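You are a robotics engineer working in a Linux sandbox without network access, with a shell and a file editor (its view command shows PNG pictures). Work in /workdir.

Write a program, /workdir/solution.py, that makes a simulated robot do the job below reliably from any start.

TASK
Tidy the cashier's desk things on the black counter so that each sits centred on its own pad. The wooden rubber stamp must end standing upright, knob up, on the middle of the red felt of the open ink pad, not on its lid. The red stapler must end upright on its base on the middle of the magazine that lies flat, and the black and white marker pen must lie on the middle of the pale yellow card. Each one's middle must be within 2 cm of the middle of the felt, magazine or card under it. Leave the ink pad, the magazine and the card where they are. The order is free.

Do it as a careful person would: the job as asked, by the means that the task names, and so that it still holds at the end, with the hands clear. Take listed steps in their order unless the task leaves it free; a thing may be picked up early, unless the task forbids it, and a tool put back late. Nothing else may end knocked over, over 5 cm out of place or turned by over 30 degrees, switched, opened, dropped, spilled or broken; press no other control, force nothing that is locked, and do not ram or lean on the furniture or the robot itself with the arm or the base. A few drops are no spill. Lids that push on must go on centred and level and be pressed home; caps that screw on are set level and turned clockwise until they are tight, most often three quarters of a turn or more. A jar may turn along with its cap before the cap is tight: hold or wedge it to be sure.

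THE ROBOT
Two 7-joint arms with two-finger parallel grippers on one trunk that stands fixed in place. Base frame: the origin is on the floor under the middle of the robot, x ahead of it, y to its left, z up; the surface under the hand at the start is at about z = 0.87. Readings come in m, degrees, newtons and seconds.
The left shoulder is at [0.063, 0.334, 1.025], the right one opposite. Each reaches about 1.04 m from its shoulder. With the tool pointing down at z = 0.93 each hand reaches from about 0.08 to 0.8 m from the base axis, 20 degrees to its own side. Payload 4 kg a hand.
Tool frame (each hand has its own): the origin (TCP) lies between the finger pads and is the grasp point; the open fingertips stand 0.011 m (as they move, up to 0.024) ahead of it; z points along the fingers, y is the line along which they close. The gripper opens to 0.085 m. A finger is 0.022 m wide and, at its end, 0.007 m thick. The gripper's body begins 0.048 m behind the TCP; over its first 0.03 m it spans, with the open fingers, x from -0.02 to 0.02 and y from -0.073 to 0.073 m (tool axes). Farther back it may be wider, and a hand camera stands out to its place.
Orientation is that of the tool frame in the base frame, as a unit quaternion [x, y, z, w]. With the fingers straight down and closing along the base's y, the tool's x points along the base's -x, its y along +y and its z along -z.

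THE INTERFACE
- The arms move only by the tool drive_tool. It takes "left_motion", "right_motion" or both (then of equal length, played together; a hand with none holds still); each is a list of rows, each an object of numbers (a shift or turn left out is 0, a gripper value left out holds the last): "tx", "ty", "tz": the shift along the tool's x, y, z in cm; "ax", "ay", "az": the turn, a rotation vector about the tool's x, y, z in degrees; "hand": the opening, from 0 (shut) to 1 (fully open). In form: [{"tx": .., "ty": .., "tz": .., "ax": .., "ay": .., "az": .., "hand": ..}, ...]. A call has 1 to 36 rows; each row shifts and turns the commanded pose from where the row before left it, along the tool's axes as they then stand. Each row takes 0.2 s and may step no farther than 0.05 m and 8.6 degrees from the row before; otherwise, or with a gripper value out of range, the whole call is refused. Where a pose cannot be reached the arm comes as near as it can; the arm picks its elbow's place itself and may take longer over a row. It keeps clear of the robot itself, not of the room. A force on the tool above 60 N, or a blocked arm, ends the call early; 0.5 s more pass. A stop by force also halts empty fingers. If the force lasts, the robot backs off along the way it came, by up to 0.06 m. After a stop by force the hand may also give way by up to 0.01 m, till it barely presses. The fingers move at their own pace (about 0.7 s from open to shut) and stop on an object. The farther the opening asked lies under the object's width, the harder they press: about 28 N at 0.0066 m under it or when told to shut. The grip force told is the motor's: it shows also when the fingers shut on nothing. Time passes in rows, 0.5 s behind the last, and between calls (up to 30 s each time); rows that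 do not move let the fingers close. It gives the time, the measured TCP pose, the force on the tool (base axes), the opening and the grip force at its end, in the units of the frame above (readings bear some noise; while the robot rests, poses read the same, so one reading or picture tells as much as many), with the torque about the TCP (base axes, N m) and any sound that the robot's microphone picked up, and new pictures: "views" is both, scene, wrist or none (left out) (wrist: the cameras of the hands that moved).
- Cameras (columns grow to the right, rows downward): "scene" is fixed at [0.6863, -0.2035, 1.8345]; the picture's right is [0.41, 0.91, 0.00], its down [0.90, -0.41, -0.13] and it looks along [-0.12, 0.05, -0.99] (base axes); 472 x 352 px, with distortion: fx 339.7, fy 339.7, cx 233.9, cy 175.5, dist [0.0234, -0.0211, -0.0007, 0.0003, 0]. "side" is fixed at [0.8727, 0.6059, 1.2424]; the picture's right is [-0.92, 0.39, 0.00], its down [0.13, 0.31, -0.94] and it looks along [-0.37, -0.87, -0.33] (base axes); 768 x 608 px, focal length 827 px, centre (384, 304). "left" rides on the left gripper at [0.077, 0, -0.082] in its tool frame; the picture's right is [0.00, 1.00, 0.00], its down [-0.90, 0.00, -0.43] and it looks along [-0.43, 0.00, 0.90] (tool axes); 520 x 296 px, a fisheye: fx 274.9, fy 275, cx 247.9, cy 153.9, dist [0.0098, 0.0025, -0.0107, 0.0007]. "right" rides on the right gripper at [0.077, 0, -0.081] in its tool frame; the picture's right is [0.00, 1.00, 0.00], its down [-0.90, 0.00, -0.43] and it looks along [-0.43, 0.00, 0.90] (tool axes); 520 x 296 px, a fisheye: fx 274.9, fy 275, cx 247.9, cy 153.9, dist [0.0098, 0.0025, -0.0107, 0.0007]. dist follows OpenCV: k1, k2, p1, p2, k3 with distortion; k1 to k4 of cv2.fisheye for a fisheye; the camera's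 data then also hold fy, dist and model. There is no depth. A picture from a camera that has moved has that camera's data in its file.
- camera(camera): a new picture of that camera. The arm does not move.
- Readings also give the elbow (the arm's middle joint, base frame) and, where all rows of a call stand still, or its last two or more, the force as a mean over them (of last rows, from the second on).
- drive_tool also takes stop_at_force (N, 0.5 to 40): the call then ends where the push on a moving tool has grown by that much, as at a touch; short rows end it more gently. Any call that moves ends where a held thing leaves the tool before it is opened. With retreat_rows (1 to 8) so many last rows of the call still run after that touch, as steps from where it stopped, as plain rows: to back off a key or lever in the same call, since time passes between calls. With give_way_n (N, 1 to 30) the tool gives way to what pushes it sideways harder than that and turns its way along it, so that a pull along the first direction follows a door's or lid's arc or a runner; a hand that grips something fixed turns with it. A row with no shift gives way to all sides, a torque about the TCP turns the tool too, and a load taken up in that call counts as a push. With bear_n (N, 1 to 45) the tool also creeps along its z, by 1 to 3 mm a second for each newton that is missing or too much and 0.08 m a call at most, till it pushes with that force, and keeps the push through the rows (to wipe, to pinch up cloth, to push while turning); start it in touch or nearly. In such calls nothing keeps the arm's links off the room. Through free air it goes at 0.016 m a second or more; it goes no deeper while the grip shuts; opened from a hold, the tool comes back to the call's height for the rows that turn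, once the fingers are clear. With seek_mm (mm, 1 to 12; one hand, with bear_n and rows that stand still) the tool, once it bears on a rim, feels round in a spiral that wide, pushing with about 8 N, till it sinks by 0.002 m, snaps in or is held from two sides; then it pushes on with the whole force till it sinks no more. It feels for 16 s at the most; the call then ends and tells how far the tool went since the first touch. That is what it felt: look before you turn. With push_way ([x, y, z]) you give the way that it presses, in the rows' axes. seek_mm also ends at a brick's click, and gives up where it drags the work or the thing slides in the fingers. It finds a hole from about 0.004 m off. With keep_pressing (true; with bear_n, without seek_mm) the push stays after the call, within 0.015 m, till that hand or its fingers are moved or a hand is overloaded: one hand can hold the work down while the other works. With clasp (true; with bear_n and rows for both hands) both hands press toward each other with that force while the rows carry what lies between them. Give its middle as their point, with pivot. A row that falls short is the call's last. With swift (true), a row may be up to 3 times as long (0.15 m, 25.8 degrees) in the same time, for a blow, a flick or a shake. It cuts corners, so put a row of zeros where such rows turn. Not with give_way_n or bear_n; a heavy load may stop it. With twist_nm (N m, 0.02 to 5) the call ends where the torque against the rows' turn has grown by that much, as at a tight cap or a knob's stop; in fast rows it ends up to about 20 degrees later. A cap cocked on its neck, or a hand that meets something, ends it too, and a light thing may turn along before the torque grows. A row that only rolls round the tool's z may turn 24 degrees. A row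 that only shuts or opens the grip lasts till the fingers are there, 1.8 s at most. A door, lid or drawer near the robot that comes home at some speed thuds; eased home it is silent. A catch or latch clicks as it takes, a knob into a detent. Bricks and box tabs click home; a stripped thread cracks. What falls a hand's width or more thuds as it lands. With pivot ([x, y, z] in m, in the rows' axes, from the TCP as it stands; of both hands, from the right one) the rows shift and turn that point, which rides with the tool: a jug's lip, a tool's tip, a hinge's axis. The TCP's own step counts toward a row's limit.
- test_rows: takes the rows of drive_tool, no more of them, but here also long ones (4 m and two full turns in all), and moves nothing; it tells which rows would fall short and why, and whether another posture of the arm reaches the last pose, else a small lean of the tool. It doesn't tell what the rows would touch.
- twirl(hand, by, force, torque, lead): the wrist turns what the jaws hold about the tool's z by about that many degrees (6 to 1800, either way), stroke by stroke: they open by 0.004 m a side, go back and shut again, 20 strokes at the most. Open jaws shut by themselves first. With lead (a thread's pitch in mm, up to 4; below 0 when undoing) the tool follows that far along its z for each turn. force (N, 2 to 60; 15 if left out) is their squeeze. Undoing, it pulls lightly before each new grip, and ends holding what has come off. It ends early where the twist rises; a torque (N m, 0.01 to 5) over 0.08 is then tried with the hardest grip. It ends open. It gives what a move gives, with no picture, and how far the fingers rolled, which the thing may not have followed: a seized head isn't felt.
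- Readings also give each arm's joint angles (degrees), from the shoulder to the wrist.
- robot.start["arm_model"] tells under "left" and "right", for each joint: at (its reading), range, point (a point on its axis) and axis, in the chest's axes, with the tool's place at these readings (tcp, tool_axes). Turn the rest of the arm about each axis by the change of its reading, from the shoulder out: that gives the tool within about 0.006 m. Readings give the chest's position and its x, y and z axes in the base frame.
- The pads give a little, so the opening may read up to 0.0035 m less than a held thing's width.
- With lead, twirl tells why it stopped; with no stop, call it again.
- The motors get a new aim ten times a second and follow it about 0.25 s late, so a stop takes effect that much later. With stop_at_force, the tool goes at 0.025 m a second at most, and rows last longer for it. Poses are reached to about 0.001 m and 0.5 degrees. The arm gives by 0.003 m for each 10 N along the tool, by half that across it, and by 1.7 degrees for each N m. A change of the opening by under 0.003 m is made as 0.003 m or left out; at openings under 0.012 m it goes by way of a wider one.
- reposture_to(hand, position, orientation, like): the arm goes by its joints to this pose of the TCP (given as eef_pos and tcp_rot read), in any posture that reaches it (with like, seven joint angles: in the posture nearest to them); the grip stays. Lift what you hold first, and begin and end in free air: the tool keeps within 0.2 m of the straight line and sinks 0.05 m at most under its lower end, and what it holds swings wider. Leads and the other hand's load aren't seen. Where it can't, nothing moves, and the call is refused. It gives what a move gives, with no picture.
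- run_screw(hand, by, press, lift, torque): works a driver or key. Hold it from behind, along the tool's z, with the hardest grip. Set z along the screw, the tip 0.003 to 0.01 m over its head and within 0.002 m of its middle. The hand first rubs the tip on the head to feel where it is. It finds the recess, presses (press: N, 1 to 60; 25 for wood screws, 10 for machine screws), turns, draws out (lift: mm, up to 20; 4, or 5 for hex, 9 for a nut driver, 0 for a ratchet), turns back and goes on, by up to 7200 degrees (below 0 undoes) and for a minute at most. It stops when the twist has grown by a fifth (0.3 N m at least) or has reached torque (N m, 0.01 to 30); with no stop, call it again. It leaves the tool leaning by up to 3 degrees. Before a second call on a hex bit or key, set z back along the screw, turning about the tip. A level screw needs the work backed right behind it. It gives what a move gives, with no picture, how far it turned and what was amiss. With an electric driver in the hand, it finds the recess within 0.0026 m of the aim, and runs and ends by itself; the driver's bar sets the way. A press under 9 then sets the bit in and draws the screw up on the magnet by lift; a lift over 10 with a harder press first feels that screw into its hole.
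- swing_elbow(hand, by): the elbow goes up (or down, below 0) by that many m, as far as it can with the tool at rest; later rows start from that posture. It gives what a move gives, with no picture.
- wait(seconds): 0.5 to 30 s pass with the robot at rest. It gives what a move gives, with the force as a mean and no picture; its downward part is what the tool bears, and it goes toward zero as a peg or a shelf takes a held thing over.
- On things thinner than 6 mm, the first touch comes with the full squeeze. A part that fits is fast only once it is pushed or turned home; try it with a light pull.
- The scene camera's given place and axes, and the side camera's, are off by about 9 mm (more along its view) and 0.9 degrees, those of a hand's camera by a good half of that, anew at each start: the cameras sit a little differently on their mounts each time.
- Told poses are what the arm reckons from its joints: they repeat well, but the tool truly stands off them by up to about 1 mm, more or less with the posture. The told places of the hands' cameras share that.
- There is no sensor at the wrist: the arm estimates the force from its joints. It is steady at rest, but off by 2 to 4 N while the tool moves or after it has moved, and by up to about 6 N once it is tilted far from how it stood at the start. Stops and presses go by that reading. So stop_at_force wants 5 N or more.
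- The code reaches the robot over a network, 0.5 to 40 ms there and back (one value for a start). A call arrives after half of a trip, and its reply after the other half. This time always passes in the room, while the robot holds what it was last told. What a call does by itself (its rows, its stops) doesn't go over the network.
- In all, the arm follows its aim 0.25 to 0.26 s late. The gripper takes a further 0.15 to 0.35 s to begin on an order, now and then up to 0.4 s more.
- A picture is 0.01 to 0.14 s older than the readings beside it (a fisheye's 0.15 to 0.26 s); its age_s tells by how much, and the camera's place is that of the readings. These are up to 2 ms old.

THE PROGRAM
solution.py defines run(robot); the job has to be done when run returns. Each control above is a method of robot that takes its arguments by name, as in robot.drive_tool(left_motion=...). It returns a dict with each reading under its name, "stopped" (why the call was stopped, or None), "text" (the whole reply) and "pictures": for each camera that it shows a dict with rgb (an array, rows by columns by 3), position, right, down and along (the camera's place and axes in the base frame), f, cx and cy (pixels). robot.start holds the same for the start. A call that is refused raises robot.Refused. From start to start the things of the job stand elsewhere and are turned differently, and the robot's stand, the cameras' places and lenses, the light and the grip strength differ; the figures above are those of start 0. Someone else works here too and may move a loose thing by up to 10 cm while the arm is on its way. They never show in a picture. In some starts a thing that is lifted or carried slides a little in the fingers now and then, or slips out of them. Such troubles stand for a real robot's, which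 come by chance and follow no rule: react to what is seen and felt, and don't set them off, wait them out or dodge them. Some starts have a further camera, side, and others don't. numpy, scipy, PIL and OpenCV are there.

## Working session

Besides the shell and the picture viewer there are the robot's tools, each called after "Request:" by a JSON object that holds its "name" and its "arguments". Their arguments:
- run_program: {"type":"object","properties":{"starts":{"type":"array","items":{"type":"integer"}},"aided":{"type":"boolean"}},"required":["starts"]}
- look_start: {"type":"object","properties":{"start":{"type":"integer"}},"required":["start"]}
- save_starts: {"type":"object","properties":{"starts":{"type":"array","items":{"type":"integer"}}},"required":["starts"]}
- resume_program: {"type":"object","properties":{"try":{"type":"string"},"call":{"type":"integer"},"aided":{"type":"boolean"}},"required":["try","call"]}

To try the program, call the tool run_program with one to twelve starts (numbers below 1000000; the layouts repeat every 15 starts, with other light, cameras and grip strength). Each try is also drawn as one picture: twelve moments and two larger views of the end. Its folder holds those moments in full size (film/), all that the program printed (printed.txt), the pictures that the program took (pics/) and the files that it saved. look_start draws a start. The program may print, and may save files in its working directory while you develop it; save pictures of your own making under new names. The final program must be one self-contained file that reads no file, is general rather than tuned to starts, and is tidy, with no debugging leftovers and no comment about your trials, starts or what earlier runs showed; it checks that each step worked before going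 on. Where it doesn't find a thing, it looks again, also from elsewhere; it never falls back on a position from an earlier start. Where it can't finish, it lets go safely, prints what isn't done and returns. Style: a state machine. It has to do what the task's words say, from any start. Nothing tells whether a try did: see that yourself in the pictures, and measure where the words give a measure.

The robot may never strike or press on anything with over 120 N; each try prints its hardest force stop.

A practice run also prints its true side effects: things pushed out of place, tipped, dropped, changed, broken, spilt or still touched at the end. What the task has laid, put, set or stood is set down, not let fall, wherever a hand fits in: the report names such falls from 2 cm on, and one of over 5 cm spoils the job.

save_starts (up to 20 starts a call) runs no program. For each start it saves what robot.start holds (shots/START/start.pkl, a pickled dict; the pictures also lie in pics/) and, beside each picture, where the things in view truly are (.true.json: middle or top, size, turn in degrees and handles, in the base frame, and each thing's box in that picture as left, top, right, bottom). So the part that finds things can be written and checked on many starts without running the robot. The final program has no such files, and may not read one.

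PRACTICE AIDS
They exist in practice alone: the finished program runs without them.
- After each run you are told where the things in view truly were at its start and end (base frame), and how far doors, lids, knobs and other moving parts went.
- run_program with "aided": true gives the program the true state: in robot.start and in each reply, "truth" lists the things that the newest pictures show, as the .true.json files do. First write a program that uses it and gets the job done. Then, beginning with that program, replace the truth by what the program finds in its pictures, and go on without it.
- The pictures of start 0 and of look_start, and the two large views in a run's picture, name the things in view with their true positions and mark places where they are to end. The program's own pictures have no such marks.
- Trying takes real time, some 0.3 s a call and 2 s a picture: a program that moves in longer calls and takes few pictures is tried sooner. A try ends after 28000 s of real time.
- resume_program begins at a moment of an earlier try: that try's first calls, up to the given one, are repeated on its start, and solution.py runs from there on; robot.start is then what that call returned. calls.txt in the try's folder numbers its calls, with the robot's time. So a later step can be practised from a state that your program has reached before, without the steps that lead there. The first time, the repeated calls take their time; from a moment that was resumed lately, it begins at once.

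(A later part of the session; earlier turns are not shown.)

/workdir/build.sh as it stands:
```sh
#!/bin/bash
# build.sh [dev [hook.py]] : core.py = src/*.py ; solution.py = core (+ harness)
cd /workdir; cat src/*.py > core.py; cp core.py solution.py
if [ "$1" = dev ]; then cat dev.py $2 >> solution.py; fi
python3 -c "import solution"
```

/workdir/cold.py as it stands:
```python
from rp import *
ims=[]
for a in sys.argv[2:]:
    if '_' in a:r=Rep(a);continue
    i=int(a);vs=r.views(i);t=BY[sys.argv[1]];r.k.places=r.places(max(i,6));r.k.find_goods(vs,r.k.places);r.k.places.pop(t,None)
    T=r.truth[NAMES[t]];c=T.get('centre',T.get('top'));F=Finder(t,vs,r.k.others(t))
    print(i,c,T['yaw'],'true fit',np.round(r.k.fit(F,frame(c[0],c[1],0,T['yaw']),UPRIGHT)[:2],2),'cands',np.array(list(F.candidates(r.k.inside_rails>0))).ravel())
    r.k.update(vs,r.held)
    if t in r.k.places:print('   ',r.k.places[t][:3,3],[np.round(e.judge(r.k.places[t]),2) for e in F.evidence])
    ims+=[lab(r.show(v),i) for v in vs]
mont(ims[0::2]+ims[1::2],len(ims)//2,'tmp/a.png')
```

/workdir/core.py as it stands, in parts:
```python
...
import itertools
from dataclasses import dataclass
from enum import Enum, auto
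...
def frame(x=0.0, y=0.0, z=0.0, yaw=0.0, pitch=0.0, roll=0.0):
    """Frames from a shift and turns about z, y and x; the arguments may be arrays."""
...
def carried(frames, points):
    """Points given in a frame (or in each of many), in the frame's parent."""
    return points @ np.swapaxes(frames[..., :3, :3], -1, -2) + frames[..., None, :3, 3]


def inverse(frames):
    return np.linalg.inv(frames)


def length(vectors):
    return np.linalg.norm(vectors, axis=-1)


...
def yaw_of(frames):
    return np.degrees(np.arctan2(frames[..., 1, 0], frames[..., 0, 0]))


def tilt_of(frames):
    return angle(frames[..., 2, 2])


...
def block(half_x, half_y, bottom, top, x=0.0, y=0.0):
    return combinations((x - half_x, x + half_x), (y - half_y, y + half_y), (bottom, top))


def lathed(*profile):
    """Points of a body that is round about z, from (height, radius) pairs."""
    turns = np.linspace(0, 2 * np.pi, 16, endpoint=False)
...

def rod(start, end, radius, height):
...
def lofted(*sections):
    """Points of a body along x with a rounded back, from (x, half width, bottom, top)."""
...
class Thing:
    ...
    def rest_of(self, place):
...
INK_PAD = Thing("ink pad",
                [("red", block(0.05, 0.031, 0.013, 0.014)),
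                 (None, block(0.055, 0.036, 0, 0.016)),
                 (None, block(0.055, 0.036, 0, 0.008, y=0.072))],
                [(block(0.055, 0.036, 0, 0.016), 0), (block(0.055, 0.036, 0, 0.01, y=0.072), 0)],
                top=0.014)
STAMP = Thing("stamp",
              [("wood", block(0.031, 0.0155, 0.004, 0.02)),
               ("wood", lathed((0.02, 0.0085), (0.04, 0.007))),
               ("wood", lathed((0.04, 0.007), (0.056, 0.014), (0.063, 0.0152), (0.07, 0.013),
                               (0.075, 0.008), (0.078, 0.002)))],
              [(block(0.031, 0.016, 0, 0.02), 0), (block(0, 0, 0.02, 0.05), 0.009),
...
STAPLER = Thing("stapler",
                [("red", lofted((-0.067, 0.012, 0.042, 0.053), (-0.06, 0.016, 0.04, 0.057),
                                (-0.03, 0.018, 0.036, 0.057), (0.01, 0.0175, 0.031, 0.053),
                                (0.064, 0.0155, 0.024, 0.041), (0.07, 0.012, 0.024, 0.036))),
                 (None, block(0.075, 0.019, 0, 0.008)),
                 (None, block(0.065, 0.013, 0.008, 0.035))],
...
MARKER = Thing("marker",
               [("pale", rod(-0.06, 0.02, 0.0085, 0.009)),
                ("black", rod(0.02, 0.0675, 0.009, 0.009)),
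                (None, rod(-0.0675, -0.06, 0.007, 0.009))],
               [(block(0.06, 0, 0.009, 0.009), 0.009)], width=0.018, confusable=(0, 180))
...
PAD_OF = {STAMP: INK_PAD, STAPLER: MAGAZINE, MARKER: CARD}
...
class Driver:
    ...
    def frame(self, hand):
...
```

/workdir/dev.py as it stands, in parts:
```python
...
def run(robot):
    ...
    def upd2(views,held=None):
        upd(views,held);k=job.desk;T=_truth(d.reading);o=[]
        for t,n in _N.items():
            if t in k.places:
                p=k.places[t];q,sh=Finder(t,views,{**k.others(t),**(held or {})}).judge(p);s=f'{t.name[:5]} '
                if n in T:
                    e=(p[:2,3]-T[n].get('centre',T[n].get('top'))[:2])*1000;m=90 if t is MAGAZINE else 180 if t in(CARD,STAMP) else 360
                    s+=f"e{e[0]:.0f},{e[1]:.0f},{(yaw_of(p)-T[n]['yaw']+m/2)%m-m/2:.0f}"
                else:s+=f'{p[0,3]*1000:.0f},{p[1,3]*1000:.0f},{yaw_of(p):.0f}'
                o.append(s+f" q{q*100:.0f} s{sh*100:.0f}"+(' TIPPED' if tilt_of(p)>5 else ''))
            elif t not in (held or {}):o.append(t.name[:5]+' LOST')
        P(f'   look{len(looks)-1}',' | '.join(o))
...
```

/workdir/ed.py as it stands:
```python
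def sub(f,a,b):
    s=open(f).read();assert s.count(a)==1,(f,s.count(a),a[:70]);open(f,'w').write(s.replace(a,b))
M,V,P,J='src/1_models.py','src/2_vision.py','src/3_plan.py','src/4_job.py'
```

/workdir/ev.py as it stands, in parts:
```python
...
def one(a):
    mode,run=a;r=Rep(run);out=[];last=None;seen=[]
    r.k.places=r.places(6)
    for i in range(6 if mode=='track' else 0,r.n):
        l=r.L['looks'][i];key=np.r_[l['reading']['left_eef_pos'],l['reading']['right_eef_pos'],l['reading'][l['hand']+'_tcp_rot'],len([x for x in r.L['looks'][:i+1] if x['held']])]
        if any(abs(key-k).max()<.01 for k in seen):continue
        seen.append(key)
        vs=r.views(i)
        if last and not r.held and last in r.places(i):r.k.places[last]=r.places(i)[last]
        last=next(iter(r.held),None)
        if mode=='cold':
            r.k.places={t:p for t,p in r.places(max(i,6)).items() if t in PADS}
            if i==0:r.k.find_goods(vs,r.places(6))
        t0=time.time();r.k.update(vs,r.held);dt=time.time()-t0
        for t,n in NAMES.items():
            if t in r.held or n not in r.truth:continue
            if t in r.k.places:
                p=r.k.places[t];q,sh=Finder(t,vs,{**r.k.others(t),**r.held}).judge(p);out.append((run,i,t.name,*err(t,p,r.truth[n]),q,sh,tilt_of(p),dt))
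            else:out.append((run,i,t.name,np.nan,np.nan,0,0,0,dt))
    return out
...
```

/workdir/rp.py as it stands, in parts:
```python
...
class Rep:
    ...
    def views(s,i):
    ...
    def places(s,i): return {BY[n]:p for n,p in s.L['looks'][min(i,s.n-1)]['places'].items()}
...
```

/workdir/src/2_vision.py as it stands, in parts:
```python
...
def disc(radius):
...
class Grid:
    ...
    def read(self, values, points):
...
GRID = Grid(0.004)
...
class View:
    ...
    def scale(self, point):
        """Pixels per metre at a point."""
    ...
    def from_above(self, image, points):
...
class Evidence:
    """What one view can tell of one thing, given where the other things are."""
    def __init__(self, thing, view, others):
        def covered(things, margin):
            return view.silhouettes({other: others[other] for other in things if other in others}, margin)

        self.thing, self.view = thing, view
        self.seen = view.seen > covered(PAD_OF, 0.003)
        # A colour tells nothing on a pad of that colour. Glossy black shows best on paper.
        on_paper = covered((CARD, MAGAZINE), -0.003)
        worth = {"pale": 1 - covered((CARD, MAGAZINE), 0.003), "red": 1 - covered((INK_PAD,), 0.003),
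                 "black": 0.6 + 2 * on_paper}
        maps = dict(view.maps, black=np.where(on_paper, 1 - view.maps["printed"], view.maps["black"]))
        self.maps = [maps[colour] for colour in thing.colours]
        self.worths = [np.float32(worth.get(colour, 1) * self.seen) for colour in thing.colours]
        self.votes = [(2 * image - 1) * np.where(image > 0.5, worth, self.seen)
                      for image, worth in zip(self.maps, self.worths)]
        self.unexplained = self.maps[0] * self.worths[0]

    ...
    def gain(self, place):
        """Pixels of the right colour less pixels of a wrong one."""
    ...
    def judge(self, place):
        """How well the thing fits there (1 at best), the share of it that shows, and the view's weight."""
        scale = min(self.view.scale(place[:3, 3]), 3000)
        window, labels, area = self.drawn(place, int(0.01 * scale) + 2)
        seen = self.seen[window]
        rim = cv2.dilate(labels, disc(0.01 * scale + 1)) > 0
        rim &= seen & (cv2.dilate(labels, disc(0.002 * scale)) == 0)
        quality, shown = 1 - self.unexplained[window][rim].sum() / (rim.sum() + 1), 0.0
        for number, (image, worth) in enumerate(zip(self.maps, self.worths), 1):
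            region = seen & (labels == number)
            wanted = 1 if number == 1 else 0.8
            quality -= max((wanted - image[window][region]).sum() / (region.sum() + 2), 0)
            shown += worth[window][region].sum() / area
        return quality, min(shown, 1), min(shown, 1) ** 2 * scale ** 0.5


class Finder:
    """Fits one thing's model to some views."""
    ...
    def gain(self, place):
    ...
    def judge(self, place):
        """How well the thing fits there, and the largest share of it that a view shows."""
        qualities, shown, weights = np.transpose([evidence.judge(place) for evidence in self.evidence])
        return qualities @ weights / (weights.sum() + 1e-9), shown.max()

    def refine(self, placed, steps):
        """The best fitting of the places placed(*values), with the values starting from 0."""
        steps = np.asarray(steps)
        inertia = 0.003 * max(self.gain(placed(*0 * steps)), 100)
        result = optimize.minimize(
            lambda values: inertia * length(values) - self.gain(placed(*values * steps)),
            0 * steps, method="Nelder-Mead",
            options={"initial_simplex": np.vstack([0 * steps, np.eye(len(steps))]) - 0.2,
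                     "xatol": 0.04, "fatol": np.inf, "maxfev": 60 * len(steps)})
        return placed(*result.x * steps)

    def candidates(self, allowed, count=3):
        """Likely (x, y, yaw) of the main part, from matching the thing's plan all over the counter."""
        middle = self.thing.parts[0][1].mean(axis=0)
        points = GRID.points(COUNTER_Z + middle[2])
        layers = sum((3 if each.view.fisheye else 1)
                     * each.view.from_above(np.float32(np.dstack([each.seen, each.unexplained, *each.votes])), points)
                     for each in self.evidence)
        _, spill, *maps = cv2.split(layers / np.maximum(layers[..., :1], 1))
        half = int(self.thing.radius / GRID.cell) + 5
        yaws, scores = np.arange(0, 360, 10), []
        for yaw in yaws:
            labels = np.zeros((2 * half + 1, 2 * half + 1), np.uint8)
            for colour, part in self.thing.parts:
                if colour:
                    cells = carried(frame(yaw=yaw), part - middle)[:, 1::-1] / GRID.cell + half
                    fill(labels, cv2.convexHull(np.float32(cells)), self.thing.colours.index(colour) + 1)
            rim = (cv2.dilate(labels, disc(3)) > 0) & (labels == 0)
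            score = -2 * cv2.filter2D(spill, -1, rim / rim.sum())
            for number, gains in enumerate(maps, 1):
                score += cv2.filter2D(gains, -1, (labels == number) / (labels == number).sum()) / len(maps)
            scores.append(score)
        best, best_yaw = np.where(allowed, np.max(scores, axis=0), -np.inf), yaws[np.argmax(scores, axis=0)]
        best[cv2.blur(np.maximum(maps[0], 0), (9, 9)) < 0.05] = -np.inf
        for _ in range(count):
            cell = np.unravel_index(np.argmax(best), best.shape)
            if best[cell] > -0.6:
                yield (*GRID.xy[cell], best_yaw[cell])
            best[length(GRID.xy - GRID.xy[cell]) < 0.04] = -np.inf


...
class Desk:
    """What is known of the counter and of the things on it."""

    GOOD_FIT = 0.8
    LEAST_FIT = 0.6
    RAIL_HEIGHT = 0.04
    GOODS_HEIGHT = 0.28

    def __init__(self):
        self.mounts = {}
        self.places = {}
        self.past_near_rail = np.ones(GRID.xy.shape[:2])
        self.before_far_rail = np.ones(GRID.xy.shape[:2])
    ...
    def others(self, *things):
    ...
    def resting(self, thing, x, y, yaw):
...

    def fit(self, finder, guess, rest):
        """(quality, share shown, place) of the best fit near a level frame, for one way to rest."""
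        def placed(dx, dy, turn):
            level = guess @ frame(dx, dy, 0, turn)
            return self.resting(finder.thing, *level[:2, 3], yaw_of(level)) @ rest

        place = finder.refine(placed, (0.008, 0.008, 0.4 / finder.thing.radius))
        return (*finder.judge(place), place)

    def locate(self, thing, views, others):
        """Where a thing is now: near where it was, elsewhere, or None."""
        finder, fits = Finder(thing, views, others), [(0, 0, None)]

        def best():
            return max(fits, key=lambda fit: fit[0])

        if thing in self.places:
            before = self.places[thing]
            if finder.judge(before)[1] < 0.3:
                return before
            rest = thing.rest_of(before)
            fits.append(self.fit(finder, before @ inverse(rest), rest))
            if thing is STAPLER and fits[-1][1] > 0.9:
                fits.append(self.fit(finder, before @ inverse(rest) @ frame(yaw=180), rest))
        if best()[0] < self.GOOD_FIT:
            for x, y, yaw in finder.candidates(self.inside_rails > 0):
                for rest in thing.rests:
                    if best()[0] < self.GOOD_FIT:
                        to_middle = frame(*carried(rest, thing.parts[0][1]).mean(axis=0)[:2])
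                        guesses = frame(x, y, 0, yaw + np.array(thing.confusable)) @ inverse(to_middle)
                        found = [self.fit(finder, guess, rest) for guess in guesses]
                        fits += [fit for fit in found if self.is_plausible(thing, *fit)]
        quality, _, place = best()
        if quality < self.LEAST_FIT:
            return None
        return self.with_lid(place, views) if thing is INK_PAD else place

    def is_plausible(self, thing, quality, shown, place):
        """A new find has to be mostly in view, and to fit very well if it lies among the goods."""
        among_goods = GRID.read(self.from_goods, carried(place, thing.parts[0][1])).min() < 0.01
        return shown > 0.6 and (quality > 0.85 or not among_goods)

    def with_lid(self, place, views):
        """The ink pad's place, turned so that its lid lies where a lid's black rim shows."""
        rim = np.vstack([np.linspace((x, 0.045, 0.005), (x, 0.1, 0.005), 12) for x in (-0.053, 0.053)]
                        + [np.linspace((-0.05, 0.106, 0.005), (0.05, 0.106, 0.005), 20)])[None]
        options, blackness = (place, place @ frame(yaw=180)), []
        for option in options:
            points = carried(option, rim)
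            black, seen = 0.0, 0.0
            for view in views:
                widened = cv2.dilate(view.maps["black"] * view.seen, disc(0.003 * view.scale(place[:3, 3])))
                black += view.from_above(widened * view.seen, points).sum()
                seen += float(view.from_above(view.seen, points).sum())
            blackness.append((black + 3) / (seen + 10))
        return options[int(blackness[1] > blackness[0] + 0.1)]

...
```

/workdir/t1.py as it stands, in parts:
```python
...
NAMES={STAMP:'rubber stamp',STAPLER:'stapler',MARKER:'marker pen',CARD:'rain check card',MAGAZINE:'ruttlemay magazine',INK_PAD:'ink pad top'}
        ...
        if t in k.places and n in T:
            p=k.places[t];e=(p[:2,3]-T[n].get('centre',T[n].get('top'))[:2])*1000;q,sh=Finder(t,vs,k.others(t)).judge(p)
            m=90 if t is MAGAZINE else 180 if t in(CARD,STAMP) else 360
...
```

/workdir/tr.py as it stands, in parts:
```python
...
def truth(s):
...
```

View /workdir/tmp/a.png

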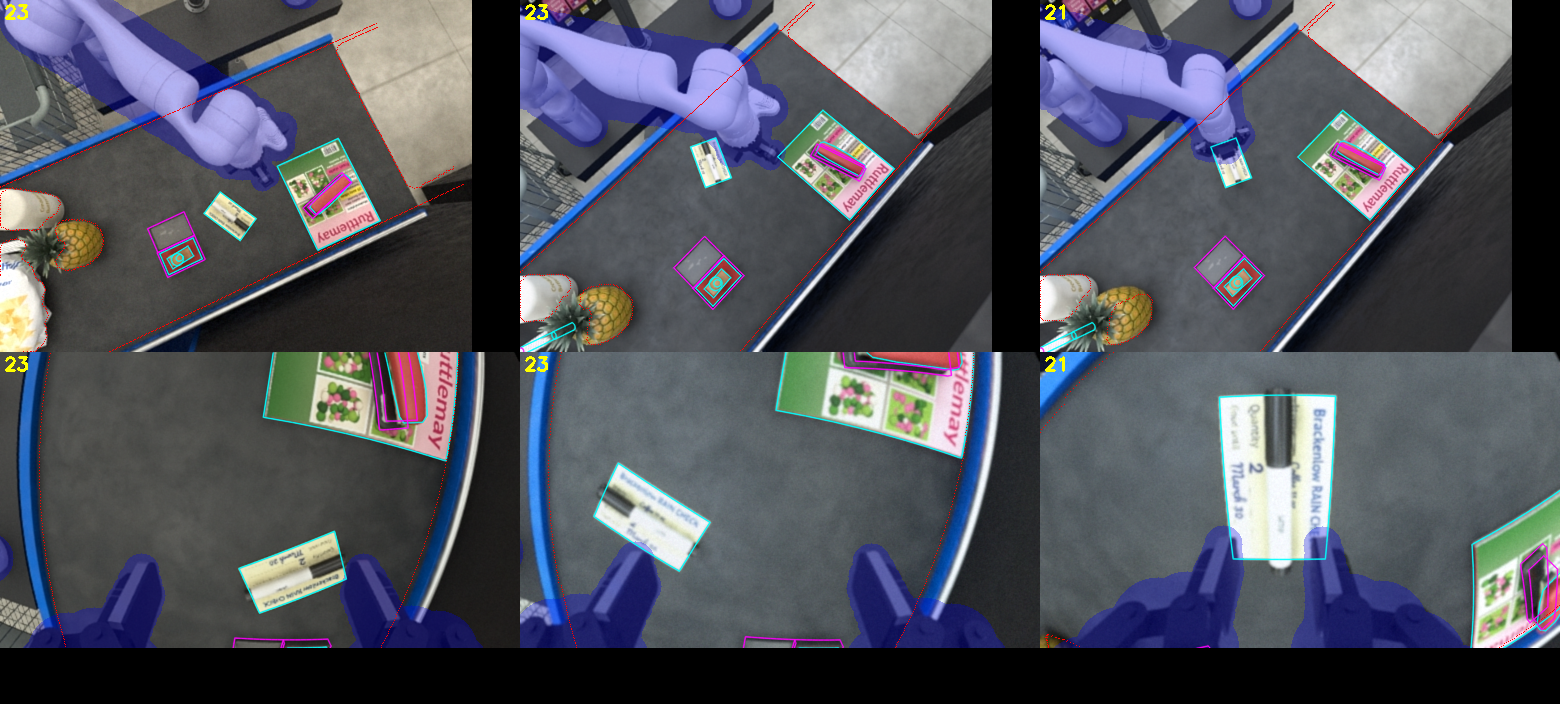

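```bash
cd /workdir && cat > /tmp/e3.py <<'EOF'
from ed import *
sub(V,'''        self.seen = view.seen > covered(PAD_OF, 0.003)
''','''        self.seen = view.seen > covered(PAD_OF, 0.003)
        if thing is INK_PAD:
            self.seen &= cv2.dilate(view.maps["wood"], disc(1)) < 0.5
''')
sub(V,'''        """How well the thing fits there (1 at best), the share of it that shows, and the view's weight."""''',
'''        """How well the thing fits there (1 at best), the share of it that shows, and its scale."""''')
sub(V,'''            region = seen & (labels == number)
            wanted = 1 if number == 1 else 0.8
            quality -= max((wanted - image[window][region]).sum() / (region.sum() + 2), 0)
            shown += worth[window][region].sum() / area
        return quality, min(shown, 1), min(shown, 1) ** 2 * scale ** 0.5
''','''            region = labels == number
            core = seen & (cv2.erode(np.uint8(region), disc(0.001 * scale)) > 0)
            wanted = 1 if number == 1 else 0.8
            quality -= max((wanted - image[window][core]).sum() / (core.sum() + 1), 0)
            shown += worth[window][region].sum() / area
        return quality, min(shown, 1), scale


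@dataclass
class Fit:
    place: np.ndarray
    quality: float              # 1 at best
    shown: float                # the largest share of the thing that a view shows
    pixel: float                # the least shift that the views can tell
    gain: float
''')
sub(V,'''        """How well the thing fits there, and the largest share of it that a view shows."""
        qualities, shown, weights = np.transpose([evidence.judge(place) for evidence in self.evidence])
        return qualities @ weights / (weights.sum() + 1e-9), shown.max()
''','''        qualities, shown, scales = np.transpose([evidence.judge(place) for evidence in self.evidence])
        weights = shown ** 2 * np.sqrt(scales)
        return Fit(place, qualities @ weights / (weights.sum() + 1e-9), shown.max(),
                   1 / np.max(shown * scales + 1), self.gain(place))
''')
sub(V,'''        """The best fitting of the places placed(*values), with the values starting from 0."""''',
'''        """The best fit among the places placed(*values), with the values starting from 0."""''')
sub(V,'''        return placed(*result.x * steps)''','''        return self.judge(placed(*result.x * steps))''')
sub(V,'''        layers = sum((3 if each.view.fisheye else 1)
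                     * each.view.from_above(np.float32(np.dstack([each.seen, each.unexplained, *each.votes])), points)
                     for each in self.evidence)
        _, spill, *maps = cv2.split(layers / np.maximum(layers[..., :1], 1))
''','''        layers = 0
        for each in self.evidence:
            images = np.dstack([each.seen, each.seen * each.maps[0], each.unexplained, *each.votes])
            layers += (3 if each.view.fisheye else 1) * each.view.from_above(np.float32(images), points)
        _, main, spill, *maps = cv2.split(layers / np.maximum(layers[..., :1], 1))
''')
sub(V,'''        best[cv2.blur(np.maximum(maps[0], 0), (9, 9)) < 0.05] = -np.inf''','''        best[cv2.blur(main, (9, 9)) < 0.1] = -np.inf''')
s=open(V).read()
a=s.index('    def fit(self, finder');b=s.index('    def with_lid(')
s=s[:a]+'''    def fit(self, finder, guess, rest):
        """The best fit near a level frame, for one way to rest."""
        def placed(dx, dy, turn):
            level = guess @ frame(dx, dy, 0, turn)
            return self.resting(finder.thing, *level[:2, 3], yaw_of(level)) @ rest

        return finder.refine(placed, (0.008, 0.008, 0.4 / finder.thing.radius))

    def track(self, finder, before):
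        """The fit near where a thing was; the old place stands if the views cannot better it."""
        thing = finder.thing
        rest = thing.rest_of(before)
        fit = self.fit(finder, before @ inverse(rest), rest)
        if thing is STAPLER and fit.shown > 0.9 and fit.pixel < 0.002:
            turned = self.fit(finder, fit.place @ inverse(rest) @ frame(yaw=180), rest)
            fit = turned if turned.gain > 1.03 * fit.gain else fit
        points = thing.parts[0][1]
        shift = length(carried(fit.place, points) - carried(before, points)).mean()
        return replace(fit, place=before) if shift < 2 * fit.pixel else fit

    def seek(self, finder):
        """Fits anywhere on the counter that are good enough for a new find."""
        thing = finder.thing
        points = thing.parts[0][1]
        for x, y, yaw in finder.candidates(self.inside_rails > 0):
            for rest in thing.rests:
                to_middle = frame(*carried(rest, points).mean(axis=0)[:2])
                guesses = frame(x, y, 0, yaw + np.array(thing.confusable)) @ inverse(to_middle)
                fit = max((self.fit(finder, guess, rest) for guess in guesses), key=lambda fit: fit.gain)
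                among_goods = GRID.read(self.from_goods, carried(fit.place, points)).min() < 0.04
                if fit.shown > 0.5 and fit.quality > (0.88 if among_goods else 0.72):
                    yield fit

    def locate(self, thing, views, others):
        """Where a thing is now: near where it was, elsewhere, or None."""
        finder, place, quality = Finder(thing, views, others), None, 0
        if thing in self.places:
            if finder.judge(self.places[thing]).shown < 0.3:
                return self.places[thing]
            fit = self.track(finder, self.places[thing])
            if fit.quality > self.LEAST_FIT:
                place, quality = fit.place, fit.quality + 0.05
        if quality < self.GOOD_FIT:
            for fit in self.seek(finder):
                if fit.quality > quality:
                    place, quality = fit.place, fit.quality
                if quality > self.GOOD_FIT:
                    break
        return self.with_lid(place, views) if thing is INK_PAD and place is not None else place

'''+s[b:]
open(V,'w').write(s)
sub(V,'GOOD_FIT = 0.8\n','GOOD_FIT = 0.85\n')
sub(M,'from dataclasses import dataclass','from dataclasses import dataclass, replace')
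sub('dev.py',"q,sh=Finder(t,views,{**k.others(t),**(held or {})}).judge(p);","F=Finder(t,views,{**k.others(t),**(held or {})}).judge(p);q,sh=F.quality,F.shown;")
sub('ev.py',"q,sh=Finder(t,vs,{**r.k.others(t),**r.held}).judge(p);","F=Finder(t,vs,{**r.k.others(t),**r.held}).judge(p);q,sh=F.quality,F.shown;")
sub('t1.py',"q,sh=Finder(t,vs,k.others(t)).judge(p)","F=Finder(t,vs,k.others(t)).judge(p);q,sh=F.quality,F.shown")
sub('cold.py',"UPRIGHT)[:2],2)","UPRIGHT).quality,2)")
EOF
PYTHONPATH=. python3 /tmp/e3.py; ./build.sh dev
cat > hf.py <<'EOF'
from rp import *
import glob,os
for run in sorted(os.path.basename(x) for g in sys.argv[1:] for x in glob.glob('runs/'+g)):
    r=Rep(run)
    for i,l in enumerate(r.L['looks']):
        if not l['held']:continue
        vs=r.views(i);r.k.places=r.places(i);(t,p),=r.held.items();T=r.truth.get(NAMES[t]);tool=r.d.frame(r.hand);hold=l['held'][1]
        if not T:continue
        F=Finder(t,vs[1:],r.k.others(*PAD_OF))
        f=F.refine(lambda dx,dz,a:tool@frame(dx,0,dz,pitch=a)@hold,(.004,.004,4))
        mid={STAMP:.039,STAPLER:.016,MARKER:.009}[t]
        e=lambda p:(tool[:3,:3].T@(carried(p,np.array([[0,0,mid]]))[0]-T['centre'])*1000).round(1)
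        print(run,i,t.name,'plan err',e(p),'fit err',e(f.place),f"tilt true {T['tilt']} plan {tilt_of(p):.0f} fit {tilt_of(f.place):.0f} q {F.judge(p).quality:.2f} {f.quality:.2f} sh {f.shown:.2f} gain {F.gain(p)/f.gain:.2f}")
EOF
python3 hf.py '007*' '008*'; time python3 ev.py track '007*' '008*'
```

```text
007_start0 8 stamp plan err [-0.9 -0.2 -0.3] fit err [-2.3 -0.2  1.9] tilt true 0 plan 0 fit 3 q 0.95 1.00 sh 0.48 gain 0.91
007_start0 9 stamp plan err [-1.1 -0.2 -0.8] fit err [-3.  -0.2  2. ] tilt true 0 plan 0 fit 2 q 0.97 1.00 sh 0.50 gain 0.92
007_start0 13 stapler plan err [-2.1 -0.4 -2.7] fit err [ 0.2 -0.4 -2.9] tilt true 0 plan 0 fit 2 q 0.97 1.00 sh 0.73 gain 0.97
007_start0 14 stapler plan err [-0.5 -0.2 -8.9] fit err [ 0.1 -0.2 -3.3] tilt true 1 plan 0 fit 7 q 0.97 0.99 sh 0.75 gain 0.96
007_start0 19 marker plan err [ 0.7 -1.3 -0.2] fit err [ 0.6 -1.3 -0.5] tilt true 0 plan 0 fit 2 q 0.98 0.98 sh 0.55 gain 0.98
007_start0 20 marker plan err [ 0.8 -1.7 -0. ] fit err [-0.3 -1.7 -0.7] tilt true 0 plan 0 fit 0 q 0.74 0.75 sh 1.00 gain 0.98
008_start2 8 stamp plan err [ 0.7  0.5 -0.3] fit err [-1.3  0.5  0.4] tilt true 0 plan 0 fit 2 q 0.94 0.98 sh 0.47 gain 0.93
008_start2 9 stamp plan err [ 0.2 -0.4 -0.6] fit err [-2.6 -0.4  1.2] tilt true 1 plan 0 fit 2 q 0.94 0.97 sh 0.48 gain 0.94
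008_start2 14 stapler plan err [-0.2  1.1  0. ] fit err [ 3.3  1.1 -3.3] tilt true 0 plan 0 fit 4 q 0.86 1.00 sh 0.59 gain 0.92
008_start2 15 stapler plan err [ 0.4  0.  -0.3] fit err [ 4.   0.  -3.8] tilt true 1 plan 0 fit 1 q 0.89 0.99 sh 0.58 gain 0.94
008_start2 19 marker plan err [-0.7 -0.9  0.4] fit err [-1.  -0.9  1.1] tilt true 0 plan 0 fit 3 q 0.73 0.73 sh 0.56 gain 0.97
008_start2 20 marker plan err [-0.7 -0.9 -0.1] fit err [-1.5 -0.9 -0.2] tilt true 1 plan 0 fit 0 q 0.92 0.92 sh 1.00 gain 0.99
008_start3 8 stamp plan err [-1.7 -0.  -0.8] fit err [-2.7 -0.   0.7] tilt true 0 plan 0 fit 2 q 0.96 0.98 sh 0.45 gain 0.94
008_start3 9 stamp plan err [-1.4 -0.6 -0.9] fit err [-2.8 -0.6  0.3] tilt true 1 plan 0 fit 2 q 0.98 1.00 sh 0.45 gain 0.94
008_start3 17 stapler plan err [-2.2  0.1 -1. ] fit err [ 0.3  0.1 -2.7] tilt true 0 plan 0 fit 1 q 0.98 1.00 sh 0.81 gain 0.98
008_start3 18 stapler plan err [-1.5 -0.1 -1.2] fit err [ 0.6 -0.1 -2.5] tilt true 0 plan 0 fit 0 q 0.98 0.99 sh 0.80 gain 0.99
008_start3 22 marker plan err [-0.2 -1.2  0.1] fit err [-1.4 -1.2 -0.3] tilt true 0 plan 0 fit 1 q 0.77 0.77 sh 0.55 gain 0.95
008_start3 23 marker plan err [-1.3 -1.1 -0.3] fit err [-1.6 -1.1 -1.7] tilt true 1 plan 0 fit 1 q 0.87 0.88 sh 1.00 gain 0.98
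008_start4 8 stamp plan err [ 0.1  0.3 -0.3] fit err [-1.2  0.3 -0. ] tilt true 0 plan 0 fit 1 q 0.96 0.96 sh 0.43 gain 0.96
008_start4 9 stamp plan err [ 0.4  0.5 -1. ] fit err [-1.7  0.5  0.1] tilt true 0 plan 0 fit 1 q 0.95 0.96 sh 0.43 gain 0.96
008_start4 13 stapler plan err [ 0.8 -0.6  0.8] fit err [ 1.6 -0.6 -2.8] tilt true 0 plan 0 fit 3 q 0.96 0.99 sh 0.79 gain 0.98
008_start4 14 stapler plan err [0.2 0.  0. ] fit err [ 1.5  0.  -1.4] tilt true 0 plan 0 fit 2 q 0.98 0.98 sh 0.80 gain 0.98
008_start4 18 marker plan err [ 0.8 -0.8 -0.4] fit err [ 0.5 -0.8 -0.5] tilt true 0 plan 0 fit 4 q 0.79 0.82 sh 0.56 gain 0.95
008_start4 19 marker plan err [ 0.8 -0.9 -0.5] fit err [-1.  -0.9 -0.7] tilt true 0 plan 0 fit 0 q 0.75 0.76 sh 1.00 gain 0.96
008_start5 8 stamp plan err [-0.9  0.2 -0.7] fit err [-2.1  0.2 -0.7] tilt true 0 plan 0 fit 3 q 0.95 0.98 sh 0.49 gain 0.94
008_start5 9 stamp plan err [-0.9 -0.4 -1.7] fit err [-2.  -0.4 -1.8] tilt true 0 plan 0 fit 2 q 0.97 1.00 sh 0.49 gain 0.94
008_start5 13 stapler plan err [-0.4 -0.  -0.6] fit err [ 2.  -0.  -5.5] tilt true 0 plan 0 fit 3 q 0.90 0.97 sh 0.71 gain 0.97
008_start5 14 stapler plan err [-1.1 -0.2 -5.3] fit err [ 0.4 -0.2 -5.5] tilt true 2 plan 0 fit 0 q 0.97 0.99 sh 0.73 gain 0.98
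008_start5 39 marker plan err [ 0.4 -1.4  0.3] fit err [ 0.6 -1.4  1.3] tilt true 0 plan 0 fit 6 q 0.86 0.88 sh 0.56 gain 0.95
008_start5 40 marker plan err [-0.2 -1.9 -0.5] fit err [-0.1 -1.9 -1.8] tilt true 0 plan 0 fit 1 q 0.96 0.96 sh 1.00 gain 0.99
008_start6 8 stamp plan err [ 0.5  0.4 -0.5] fit err [-0.5  0.4 -0.9] tilt true 0 plan 0 fit 1 q 0.99 0.99 sh 0.64 gain 0.99
008_start6 9 stamp plan err [ 0.6  0.5 -0.6] fit err [-0.5  0.5 -1.4] tilt true 1 plan 0 fit 0 q 0.97 0.98 sh 0.64 gain 0.97
008_start6 13 stapler plan err [ 0.4 -0.2  0.3] fit err [ 1.1 -0.2 -1.3] tilt true 0 plan 0 fit 2 q 0.99 1.00 sh 0.76 gain 0.98
008_start6 14 stapler plan err [ 0.9  0.3 -0.6] fit err [ 1.4  0.3 -1.7] tilt true 0 plan 0 fit 0 q 0.98 0.98 sh 0.76 gain 0.99
008_start6 18 marker plan err [-1.1 -1.5 -0.7] fit err [ 0.1 -1.5 -3.7] tilt true 0 plan 0 fit 2 q 0.84 0.85 sh 0.55 gain 0.95
008_start6 19 marker plan err [-0.8 -0.8  0.1] fit err [-0.  -0.8 -2.5] tilt true 0 plan 0 fit 2 q 0.80 0.81 sh 1.00 gain 0.97
008_start7 8 stamp plan err [-1.7  0.  -0. ] fit err [-2.   0.   0.8] tilt true 0 plan 1 fit 1 q 0.99 0.99 sh 0.65 gain 0.99
008_start7 9 stamp plan err [-1.7  1.2  0.2] fit err [-3.6  1.2  2.2] tilt true 3 plan 0 fit 1 q 0.95 0.95 sh 0.66 gain 0.99
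008_start7 13 stapler plan err [-1.5  0.5 -0.8] fit err [ 0.8  0.5 -2. ] tilt true 0 plan 0 fit 0 q 0.96 1.00 sh 0.73 gain 0.97
008_start7 14 stapler plan err [-1.4  0.1 -1.3] fit err [ 0.7  0.1 -2.6] tilt true 0 plan 0 fit 1 q 0.96 0.99 sh 0.73 gain 0.98
008_start7 21 marker plan err [ 1.6 -0.3 -0. ] fit err [ 3.5 -0.3 -2. ] tilt true 0 plan 0 fit 4 q 0.95 0.99 sh 0.46 gain 0.96
008_start7 22 marker plan err [ 1.2 -0.5 -0.5] fit err [-1.3 -0.5  0.5] tilt true 3 plan 0 fit 1 q 0.97 1.00 sh 1.00 gain 0.94
stamp    n 131 lost 0 wrong 0 e [2.6 6.7 7.7] yaw [ 4. 15. 15.] q [0.75 0.78 0.8  0.87]
stapler  n 131 lost 1 wrong 0 e [ 1.6  6.2 10.9] yaw [0. 1. 2.] q [0.88 0.89 0.91 0.97]
marker   n 131 lost 1 wrong 0 e [ 1.9  4.4 12.2] yaw [1. 4. 7.] q [0.82 0.85 0.91 0.99]
card     n 145 lost 0 wrong 0 e [0.4 1.6 1.6] yaw [0. 1. 1.] q [0.85 0.91 0.97 1.  ]
magazine n 145 lost 0 wrong 0 e [1.4 3.1 3.1] yaw [0. 0. 0.] q [0.95 0.96 0.98 0.99]
ink pad  n 145 lost 0 wrong 0 e [1.1 3.  3. ] yaw [0. 1. 1.] q [0.88 0.94 0.97 0.99]
cpu [0.186 2.596]
008_start2 21 stapler [7.8  0.02 0.9  1.   0.  ]
008_start2 22 stapler [7.8  0.02 0.93 1.   0.  ]
008_start2 23 stapler [7.8  0.02 0.92 1.   0.  ]
008_start2 24 stapler [7.8  0.02 0.93 1.   0.  ]
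008_start4 20 stamp [ 7.67 12.93  0.8   0.75  0.  ]
008_start6 6 stapler [nan nan  0.  0.  0.]
008_start6 11 marker [12.15  0.22  0.86  0.78  0.  ]
008_start6 12 marker [12.15  0.22  0.83  0.12  0.  ]
008_start6 13 marker [12.15  0.22  0.88  0.29  0.  ]
008_start7 9 stapler [10.91  0.53  0.88  0.82  0.  ]
008_start7 10 stapler [10.91  0.53  0.89  0.89  0.  ]
008_start7 10 marker [nan nan  0.  0.  0.]
real	0m34.632s
user	1m4.223s
sys	0m0.331s
```

```bash
cd /workdir && python3 rp.py 008_start6 6 11h 008_start7 10 9h; grep -A8 "the held thing left" runs/008_start7/trace.txt | cut -c1-260 | head -14
```

```text
   r 5 -> 0.5772 -0.2923 0.9272 90 -0 -0 gap 0.0000 F 1.5 -0.9 -1.1 J -19 40 -41 81 27 68 65 | [0.578, -0.326, 0.879] y90.0 t0 foot 0.87 stopped in row 5 (right hand): the held thing left the tool; the commanded pose is now the measured one
   !! Setback('stopped in row 5 (right hand): the held thing left the tool; the commanded pose is now the measured one')
== RECOVER t=156.1
   r 4 -> 0.5772 -0.2922 0.9273 90 -0 -0 gap 0.0279 F 1.6 -0.6 -1.1 J -19 40 -41 81 27 68 65 | [0.578, -0.326, 0.879] y90.0 t0 foot 0.87 
   r 7 -> 0.5767 -0.2922 1.0070 90 -0 -0 gap 0.0279 F -0.1 -0.3 -0.5 J -19 36 -42 72 24 80 68 | [0.578, -0.326, 0.879] y90.0 t0 foot 0.87 
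   look18 stamp e1,-2,8 q87 s89 | stapl e-1,-0,1 q91 s100 | marke e-1,1,-1 q93 s100 | card e1,-0,0 q97 s100 | magaz e0,1,-0 q97 s80 | ink p e0,0,0 q96 s47
== CHOOSE t=161.0
   plan marker right pick 0.577 -0.290 0.896 89.275 0.000 -0.000 gap 0.044 set 0.381 0.008 0.897 78.410 0.000 -0.000 cost 1.55 stop False cpu 0.2
== APPROACH t=161.0
   r 7 -> 0.5776 -0.2903 0.9761 89 0 0 gap 0.0279 F 0.5 -0.3 0.5 J -18 38 -41 75 24 76 66 | [0.578, -0.326, 0.879] y90.0 t0 foot 0.87 
```

View /workdir/tmp/a.png

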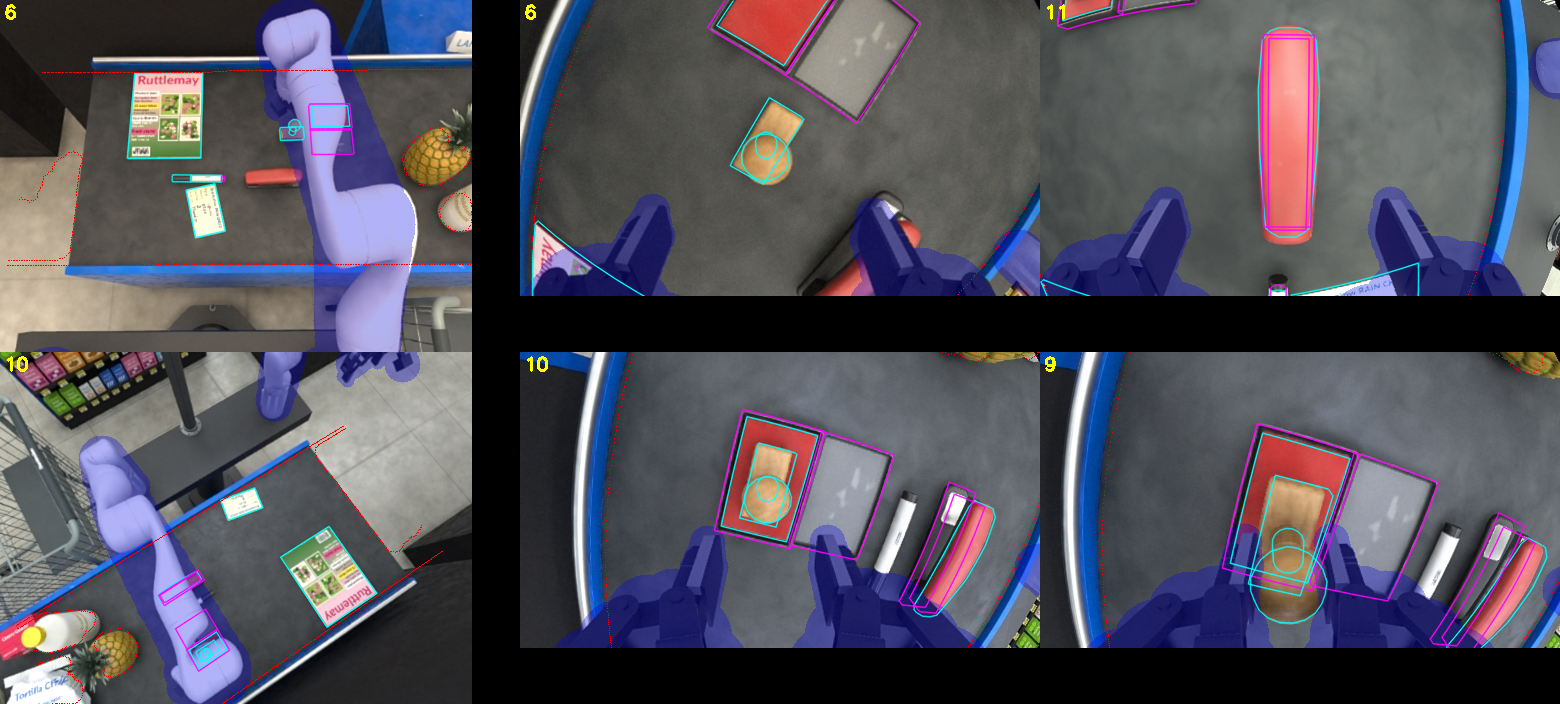

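```bash
cd /workdir && cat > /tmp/d.py <<'EOF'
from rp import *
for run,i,j,t in(('008_start6',6,6,STAPLER),('008_start7',9,8,MARKER),('008_start7',10,8,MARKER)):
    r=Rep(run);vs=r.views(i);r.k.places=r.places(j);T=r.truth[NAMES[t]];print(T['centre'],T['yaw'])
    if t not in r.k.places:print('not in');continue
    p=r.k.places[t];F=Finder(t,vs,{**r.k.others(t),**r.held})
    print(p[:3,3],yaw_of(p),[np.round(e.judge(p),2) for e in F.evidence]);f=r.k.track(F,p);p=f.place
    print(p[:3,3],yaw_of(p),[np.round(e.judge(p),2) for e in F.evidence],f.quality)
    print([(np.round(f.place[:2,3],3),round(f.quality,2),round(f.shown,2)) for f in r.k.seek(F)])
EOF
PYTHONPATH=. python3 /tmp/d.py;  grep "look[0-9] \|look10 " runs/008_start[67]/trace.txt | cut -c1-150
```

```text
runs/008_start6/trace.txt:   look0 stamp e5,7,4 q95 s82 | stapl e4,6,-0 q97 s82 | marke e3,9,-1 q81 s100 | card e4,8,-0 q98 s100 | magaz e5,10,0 q98 s
runs/008_start6/trace.txt:   look3 stamp e-2,1,-0 q98 s70 | stapl e-4,4,176 q97 s100 | marke e-0,10,-5 q81 s80 | card e4,8,-0 q65 s17 | magaz e1,0,-1 
runs/008_start6/trace.txt:   look5 stamp e2,-1,2 q95 s93 | stapl e-0,2,-1 q93 s100 | marke e-1,2,-1 q81 s100 | card e-0,-0,-0 q98 s100 | magaz e1,1,0 
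runs/008_start6/trace.txt:   look6 stamp e-1,-1,0 q96 s68 | stapl e-8,4,171 q75 s97 | marke e-2,1,-0 q88 s100 | card e-0,-1,-0 q99 s100 | magaz e-0,1,
runs/008_start6/trace.txt:   look7 stamp e-2,0,1 q96 s78 | stapl e2,5,-175 q97 s87 | marke e-1,3,0 q87 s100 | card e-0,-1,-0 q98 s100 | magaz e1,1,0 q
runs/008_start6/trace.txt:   look8 stapl e0,0,-5 q87 s90 | marke e-1,2,0 q88 s100 | card e-0,-1,-0 q99 s100 | magaz e2,1,-0 q99 s100 | ink p e0,-0,0 q
runs/008_start6/trace.txt:   look9 stapl e3,0,0 q98 s100 | marke e-2,2,0 q87 s100 | card e-0,-1,-0 q99 s100 | magaz e2,1,-0 q99 s100 | ink p e0,-1,0 q
runs/008_start6/trace.txt:   look10 stamp e-1,0,2 q90 s67 | stapl e3,0,0 q98 s100 | marke e-1,3,0 q87 s100 | card e-0,-1,-0 q99 s100 | magaz e2,2,-0 q
runs/008_start7/trace.txt:   look0 stamp e3,-10,0 q94 s78 | stapl e-2,-16,0 q98 s100 | marke e0,-10,-0 q92 s100 | card e-2,-4,0 q66 s69 | magaz e6,-3,
runs/008_start7/trace.txt:   look3 stamp e6,0,1 q95 s68 | stapl e6,3,0 q97 s86 | marke e6,2,-0 q83 s100 | card e-2,-4,0 q49 s10 | magaz e7,3,0 q98 s10
runs/008_start7/trace.txt:   look5 stamp e0,-1,1 q94 s77 | stapl e-1,1,0 q96 s100 | marke e-1,2,-1 q86 s100 | card e0,0,0 q80 s100 | magaz e1,1,-0 q97
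runs/008_start7/trace.txt:   look6 stamp e-0,0,-0 q96 s65 | stapl e-3,0,2 q97 s100 | marke LOST | card e0,0,0 q98 s26 | magaz e-0,1,-0 q98 s91 | ink p
runs/008_start7/trace.txt:   look7 stamp e-1,1,1 q97 s74 | stapl e-5,-0,2 q94 s100 | marke LOST | card e1,0,0 q98 s59 | magaz e0,-1,1 q98 s97 | ink p 
runs/008_start7/trace.txt:   look8 stapl e-4,0,2 q96 s100 | marke LOST | card e1,1,0 q97 s53 | magaz e-1,-1,-0 q97 s96 | ink p e-0,2,0 q98 s100
runs/008_start7/trace.txt:   look9 stapl e-11,0,-2 q82 s83 | marke LOST | card e1,1,0 q97 s100 | magaz e0,0,-1 q97 s100 | ink p e-0,0,-0 q98 s36
runs/008_start7/trace.txt:   look10 stamp e-0,0,2 q91 s64 | stapl e-7,1,0 q87 s89 | marke e-4,5,2 q74 s61 | card e1,1,0 q97 s100 | magaz e-0,1,-0 q97 Traceback (most recent call last):
  File "/tmp/d.py", line 1, in <module>
    from rp import *
  File "/workdir/rp.py", line 1, in <module>
    from t1 import *
  File "/workdir/t1.py", line 2, in <module>
    from core import *
  File "/workdir/core.py", line 14, in <module>
    import cv2
ModuleNotFoundError: No module named 'cv2'
```

```bash
cd /workdir && cp /tmp/d.py d.py && python3 d.py
```

```text
[0.533, -0.207, 0.886] 90.0
[ 0.533 -0.205  0.87 ] 89.383118656569 [array([  0.97,   0.91, 378.48]), array([  0.64,   0.3 , 929.15])]
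[ 0.527 -0.207  0.87 ] 91.86589340164703 [array([  0.54,   0.9 , 379.13]), array([  0.9 ,   0.26, 920.38])] 0.5815013539495468
[]
[0.578, -0.328, 0.879] 90.0
not in
[0.578, -0.328, 0.879] 90.0
not in
```

```bash
cd /workdir && cat > mfit.py <<'EOF'
from rp import *
import glob,os
data={STAPLER:[],STAMP:[],MARKER:[]};mid={STAMP:.039,STAPLER:.016,MARKER:.009}
for run in sorted(os.path.basename(x) for x in glob.glob('runs/00[78]*')):
    r=Rep(run)
    for i in range(min(r.n,22)):
        v=r.views(i)[1];r.k.places=r.places(max(i,6))
        for t in data:
            T=r.truth.get(NAMES[t])
            if not T or T['foot_top_z'][0]>.872 or (t is MARKER and i>18):continue
            p=frame(*T['centre'][:2],.87,T['yaw']);e=Evidence(t,v,{**r.k.others(t),**r.held})
            if e.judge(p)[1]>.5:data[t].append((e,p,v.scale(p[:3,3])))
        v.maps=None
print(r.truth['stapler arm'],r.truth['stapler'])
def run(t,make,x0):
    D=data[t]
    def f(x):
        t.parts=make(x/1000);return -np.mean([e.gain(p)/s**2 for e,p,s in D])*1e6
    x=np.array(x0,float);b=f(x);print(t.name,len(D),b)
    for st in(2,2,1,1,.5):
        for j in range(len(x)):
            for sg in(1,-1):
                while True:
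                    y=x.copy();y[j]+=sg*st;c=f(y)
                    if c<b-.3:x,b=y,c
                    else:break
    print(b,x)
run(STAPLER,lambda x:[('red',lofted(*x.reshape(-1,4)))],[-67,12,42,53,-60,16,40,57,-30,18,36,57,10,17.5,31,53,64,15.5,24,41,70,12,24,36])
run(STAMP,lambda x:[('wood',block(*x[:4])),('wood',lathed((x[3],x[4]),x[5:7])),('wood',lathed(*x[5:].reshape(-1,2)))],[31,15.5,4,20,8.5,40,7,56,14,63,15.2,70,13,75,8,78,2])
run(MARKER,lambda x:[('pale',rod(x[0],x[1],x[3],x[5])),('black',rod(x[1],x[2],x[4],x[5]))],[-60,20,67.5,8.5,9,9])
EOF
time python3 mfit.py
```

```text
{'name': 'stapler arm', 'centre': [0.729, 0.079, 0.918], 'handles': [[0.769, 0.089, 0.933]], 'moves': 'turns', 'axis': [-0.26, 0.97, 0.0], 'pivot': [0.674, 0.064, 0.901], 'now': -0.0, 'shut_open': [0.0, 9.0]} {'name': 'stapler', 'centre': [0.731, 0.079, 0.893], 'size': [0.15, 0.038, 0.032], 'yaw': -165.0, 'tilt': 0, 'foot_top_z': [0.877, 0.909]}
stapler 41 -5448.84944334444
-5724.042284496987 [-68.5   9.5  47.5  54.  -62.   16.5  49.5  59.  -12.   18.   42.5  59.5  19.    7.5  31.   53.   70.5  17.   36.   43.   68.    5.   24.   36. ]
stamp 44 -2654.23321493774
-2760.7757187667285 [30.  14.5  3.  17.   8.5 42.  11.  58.  16.  67.  15.2 68.  13.  73.   8.  78.   2. ]
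marker 50 -1395.6673364200585
-1521.4720742762863 [-58.   22.5  67.5   7.5  13.5  12. ]
real	0m22.918s
user	0m22.417s
sys	0m0.771s
```

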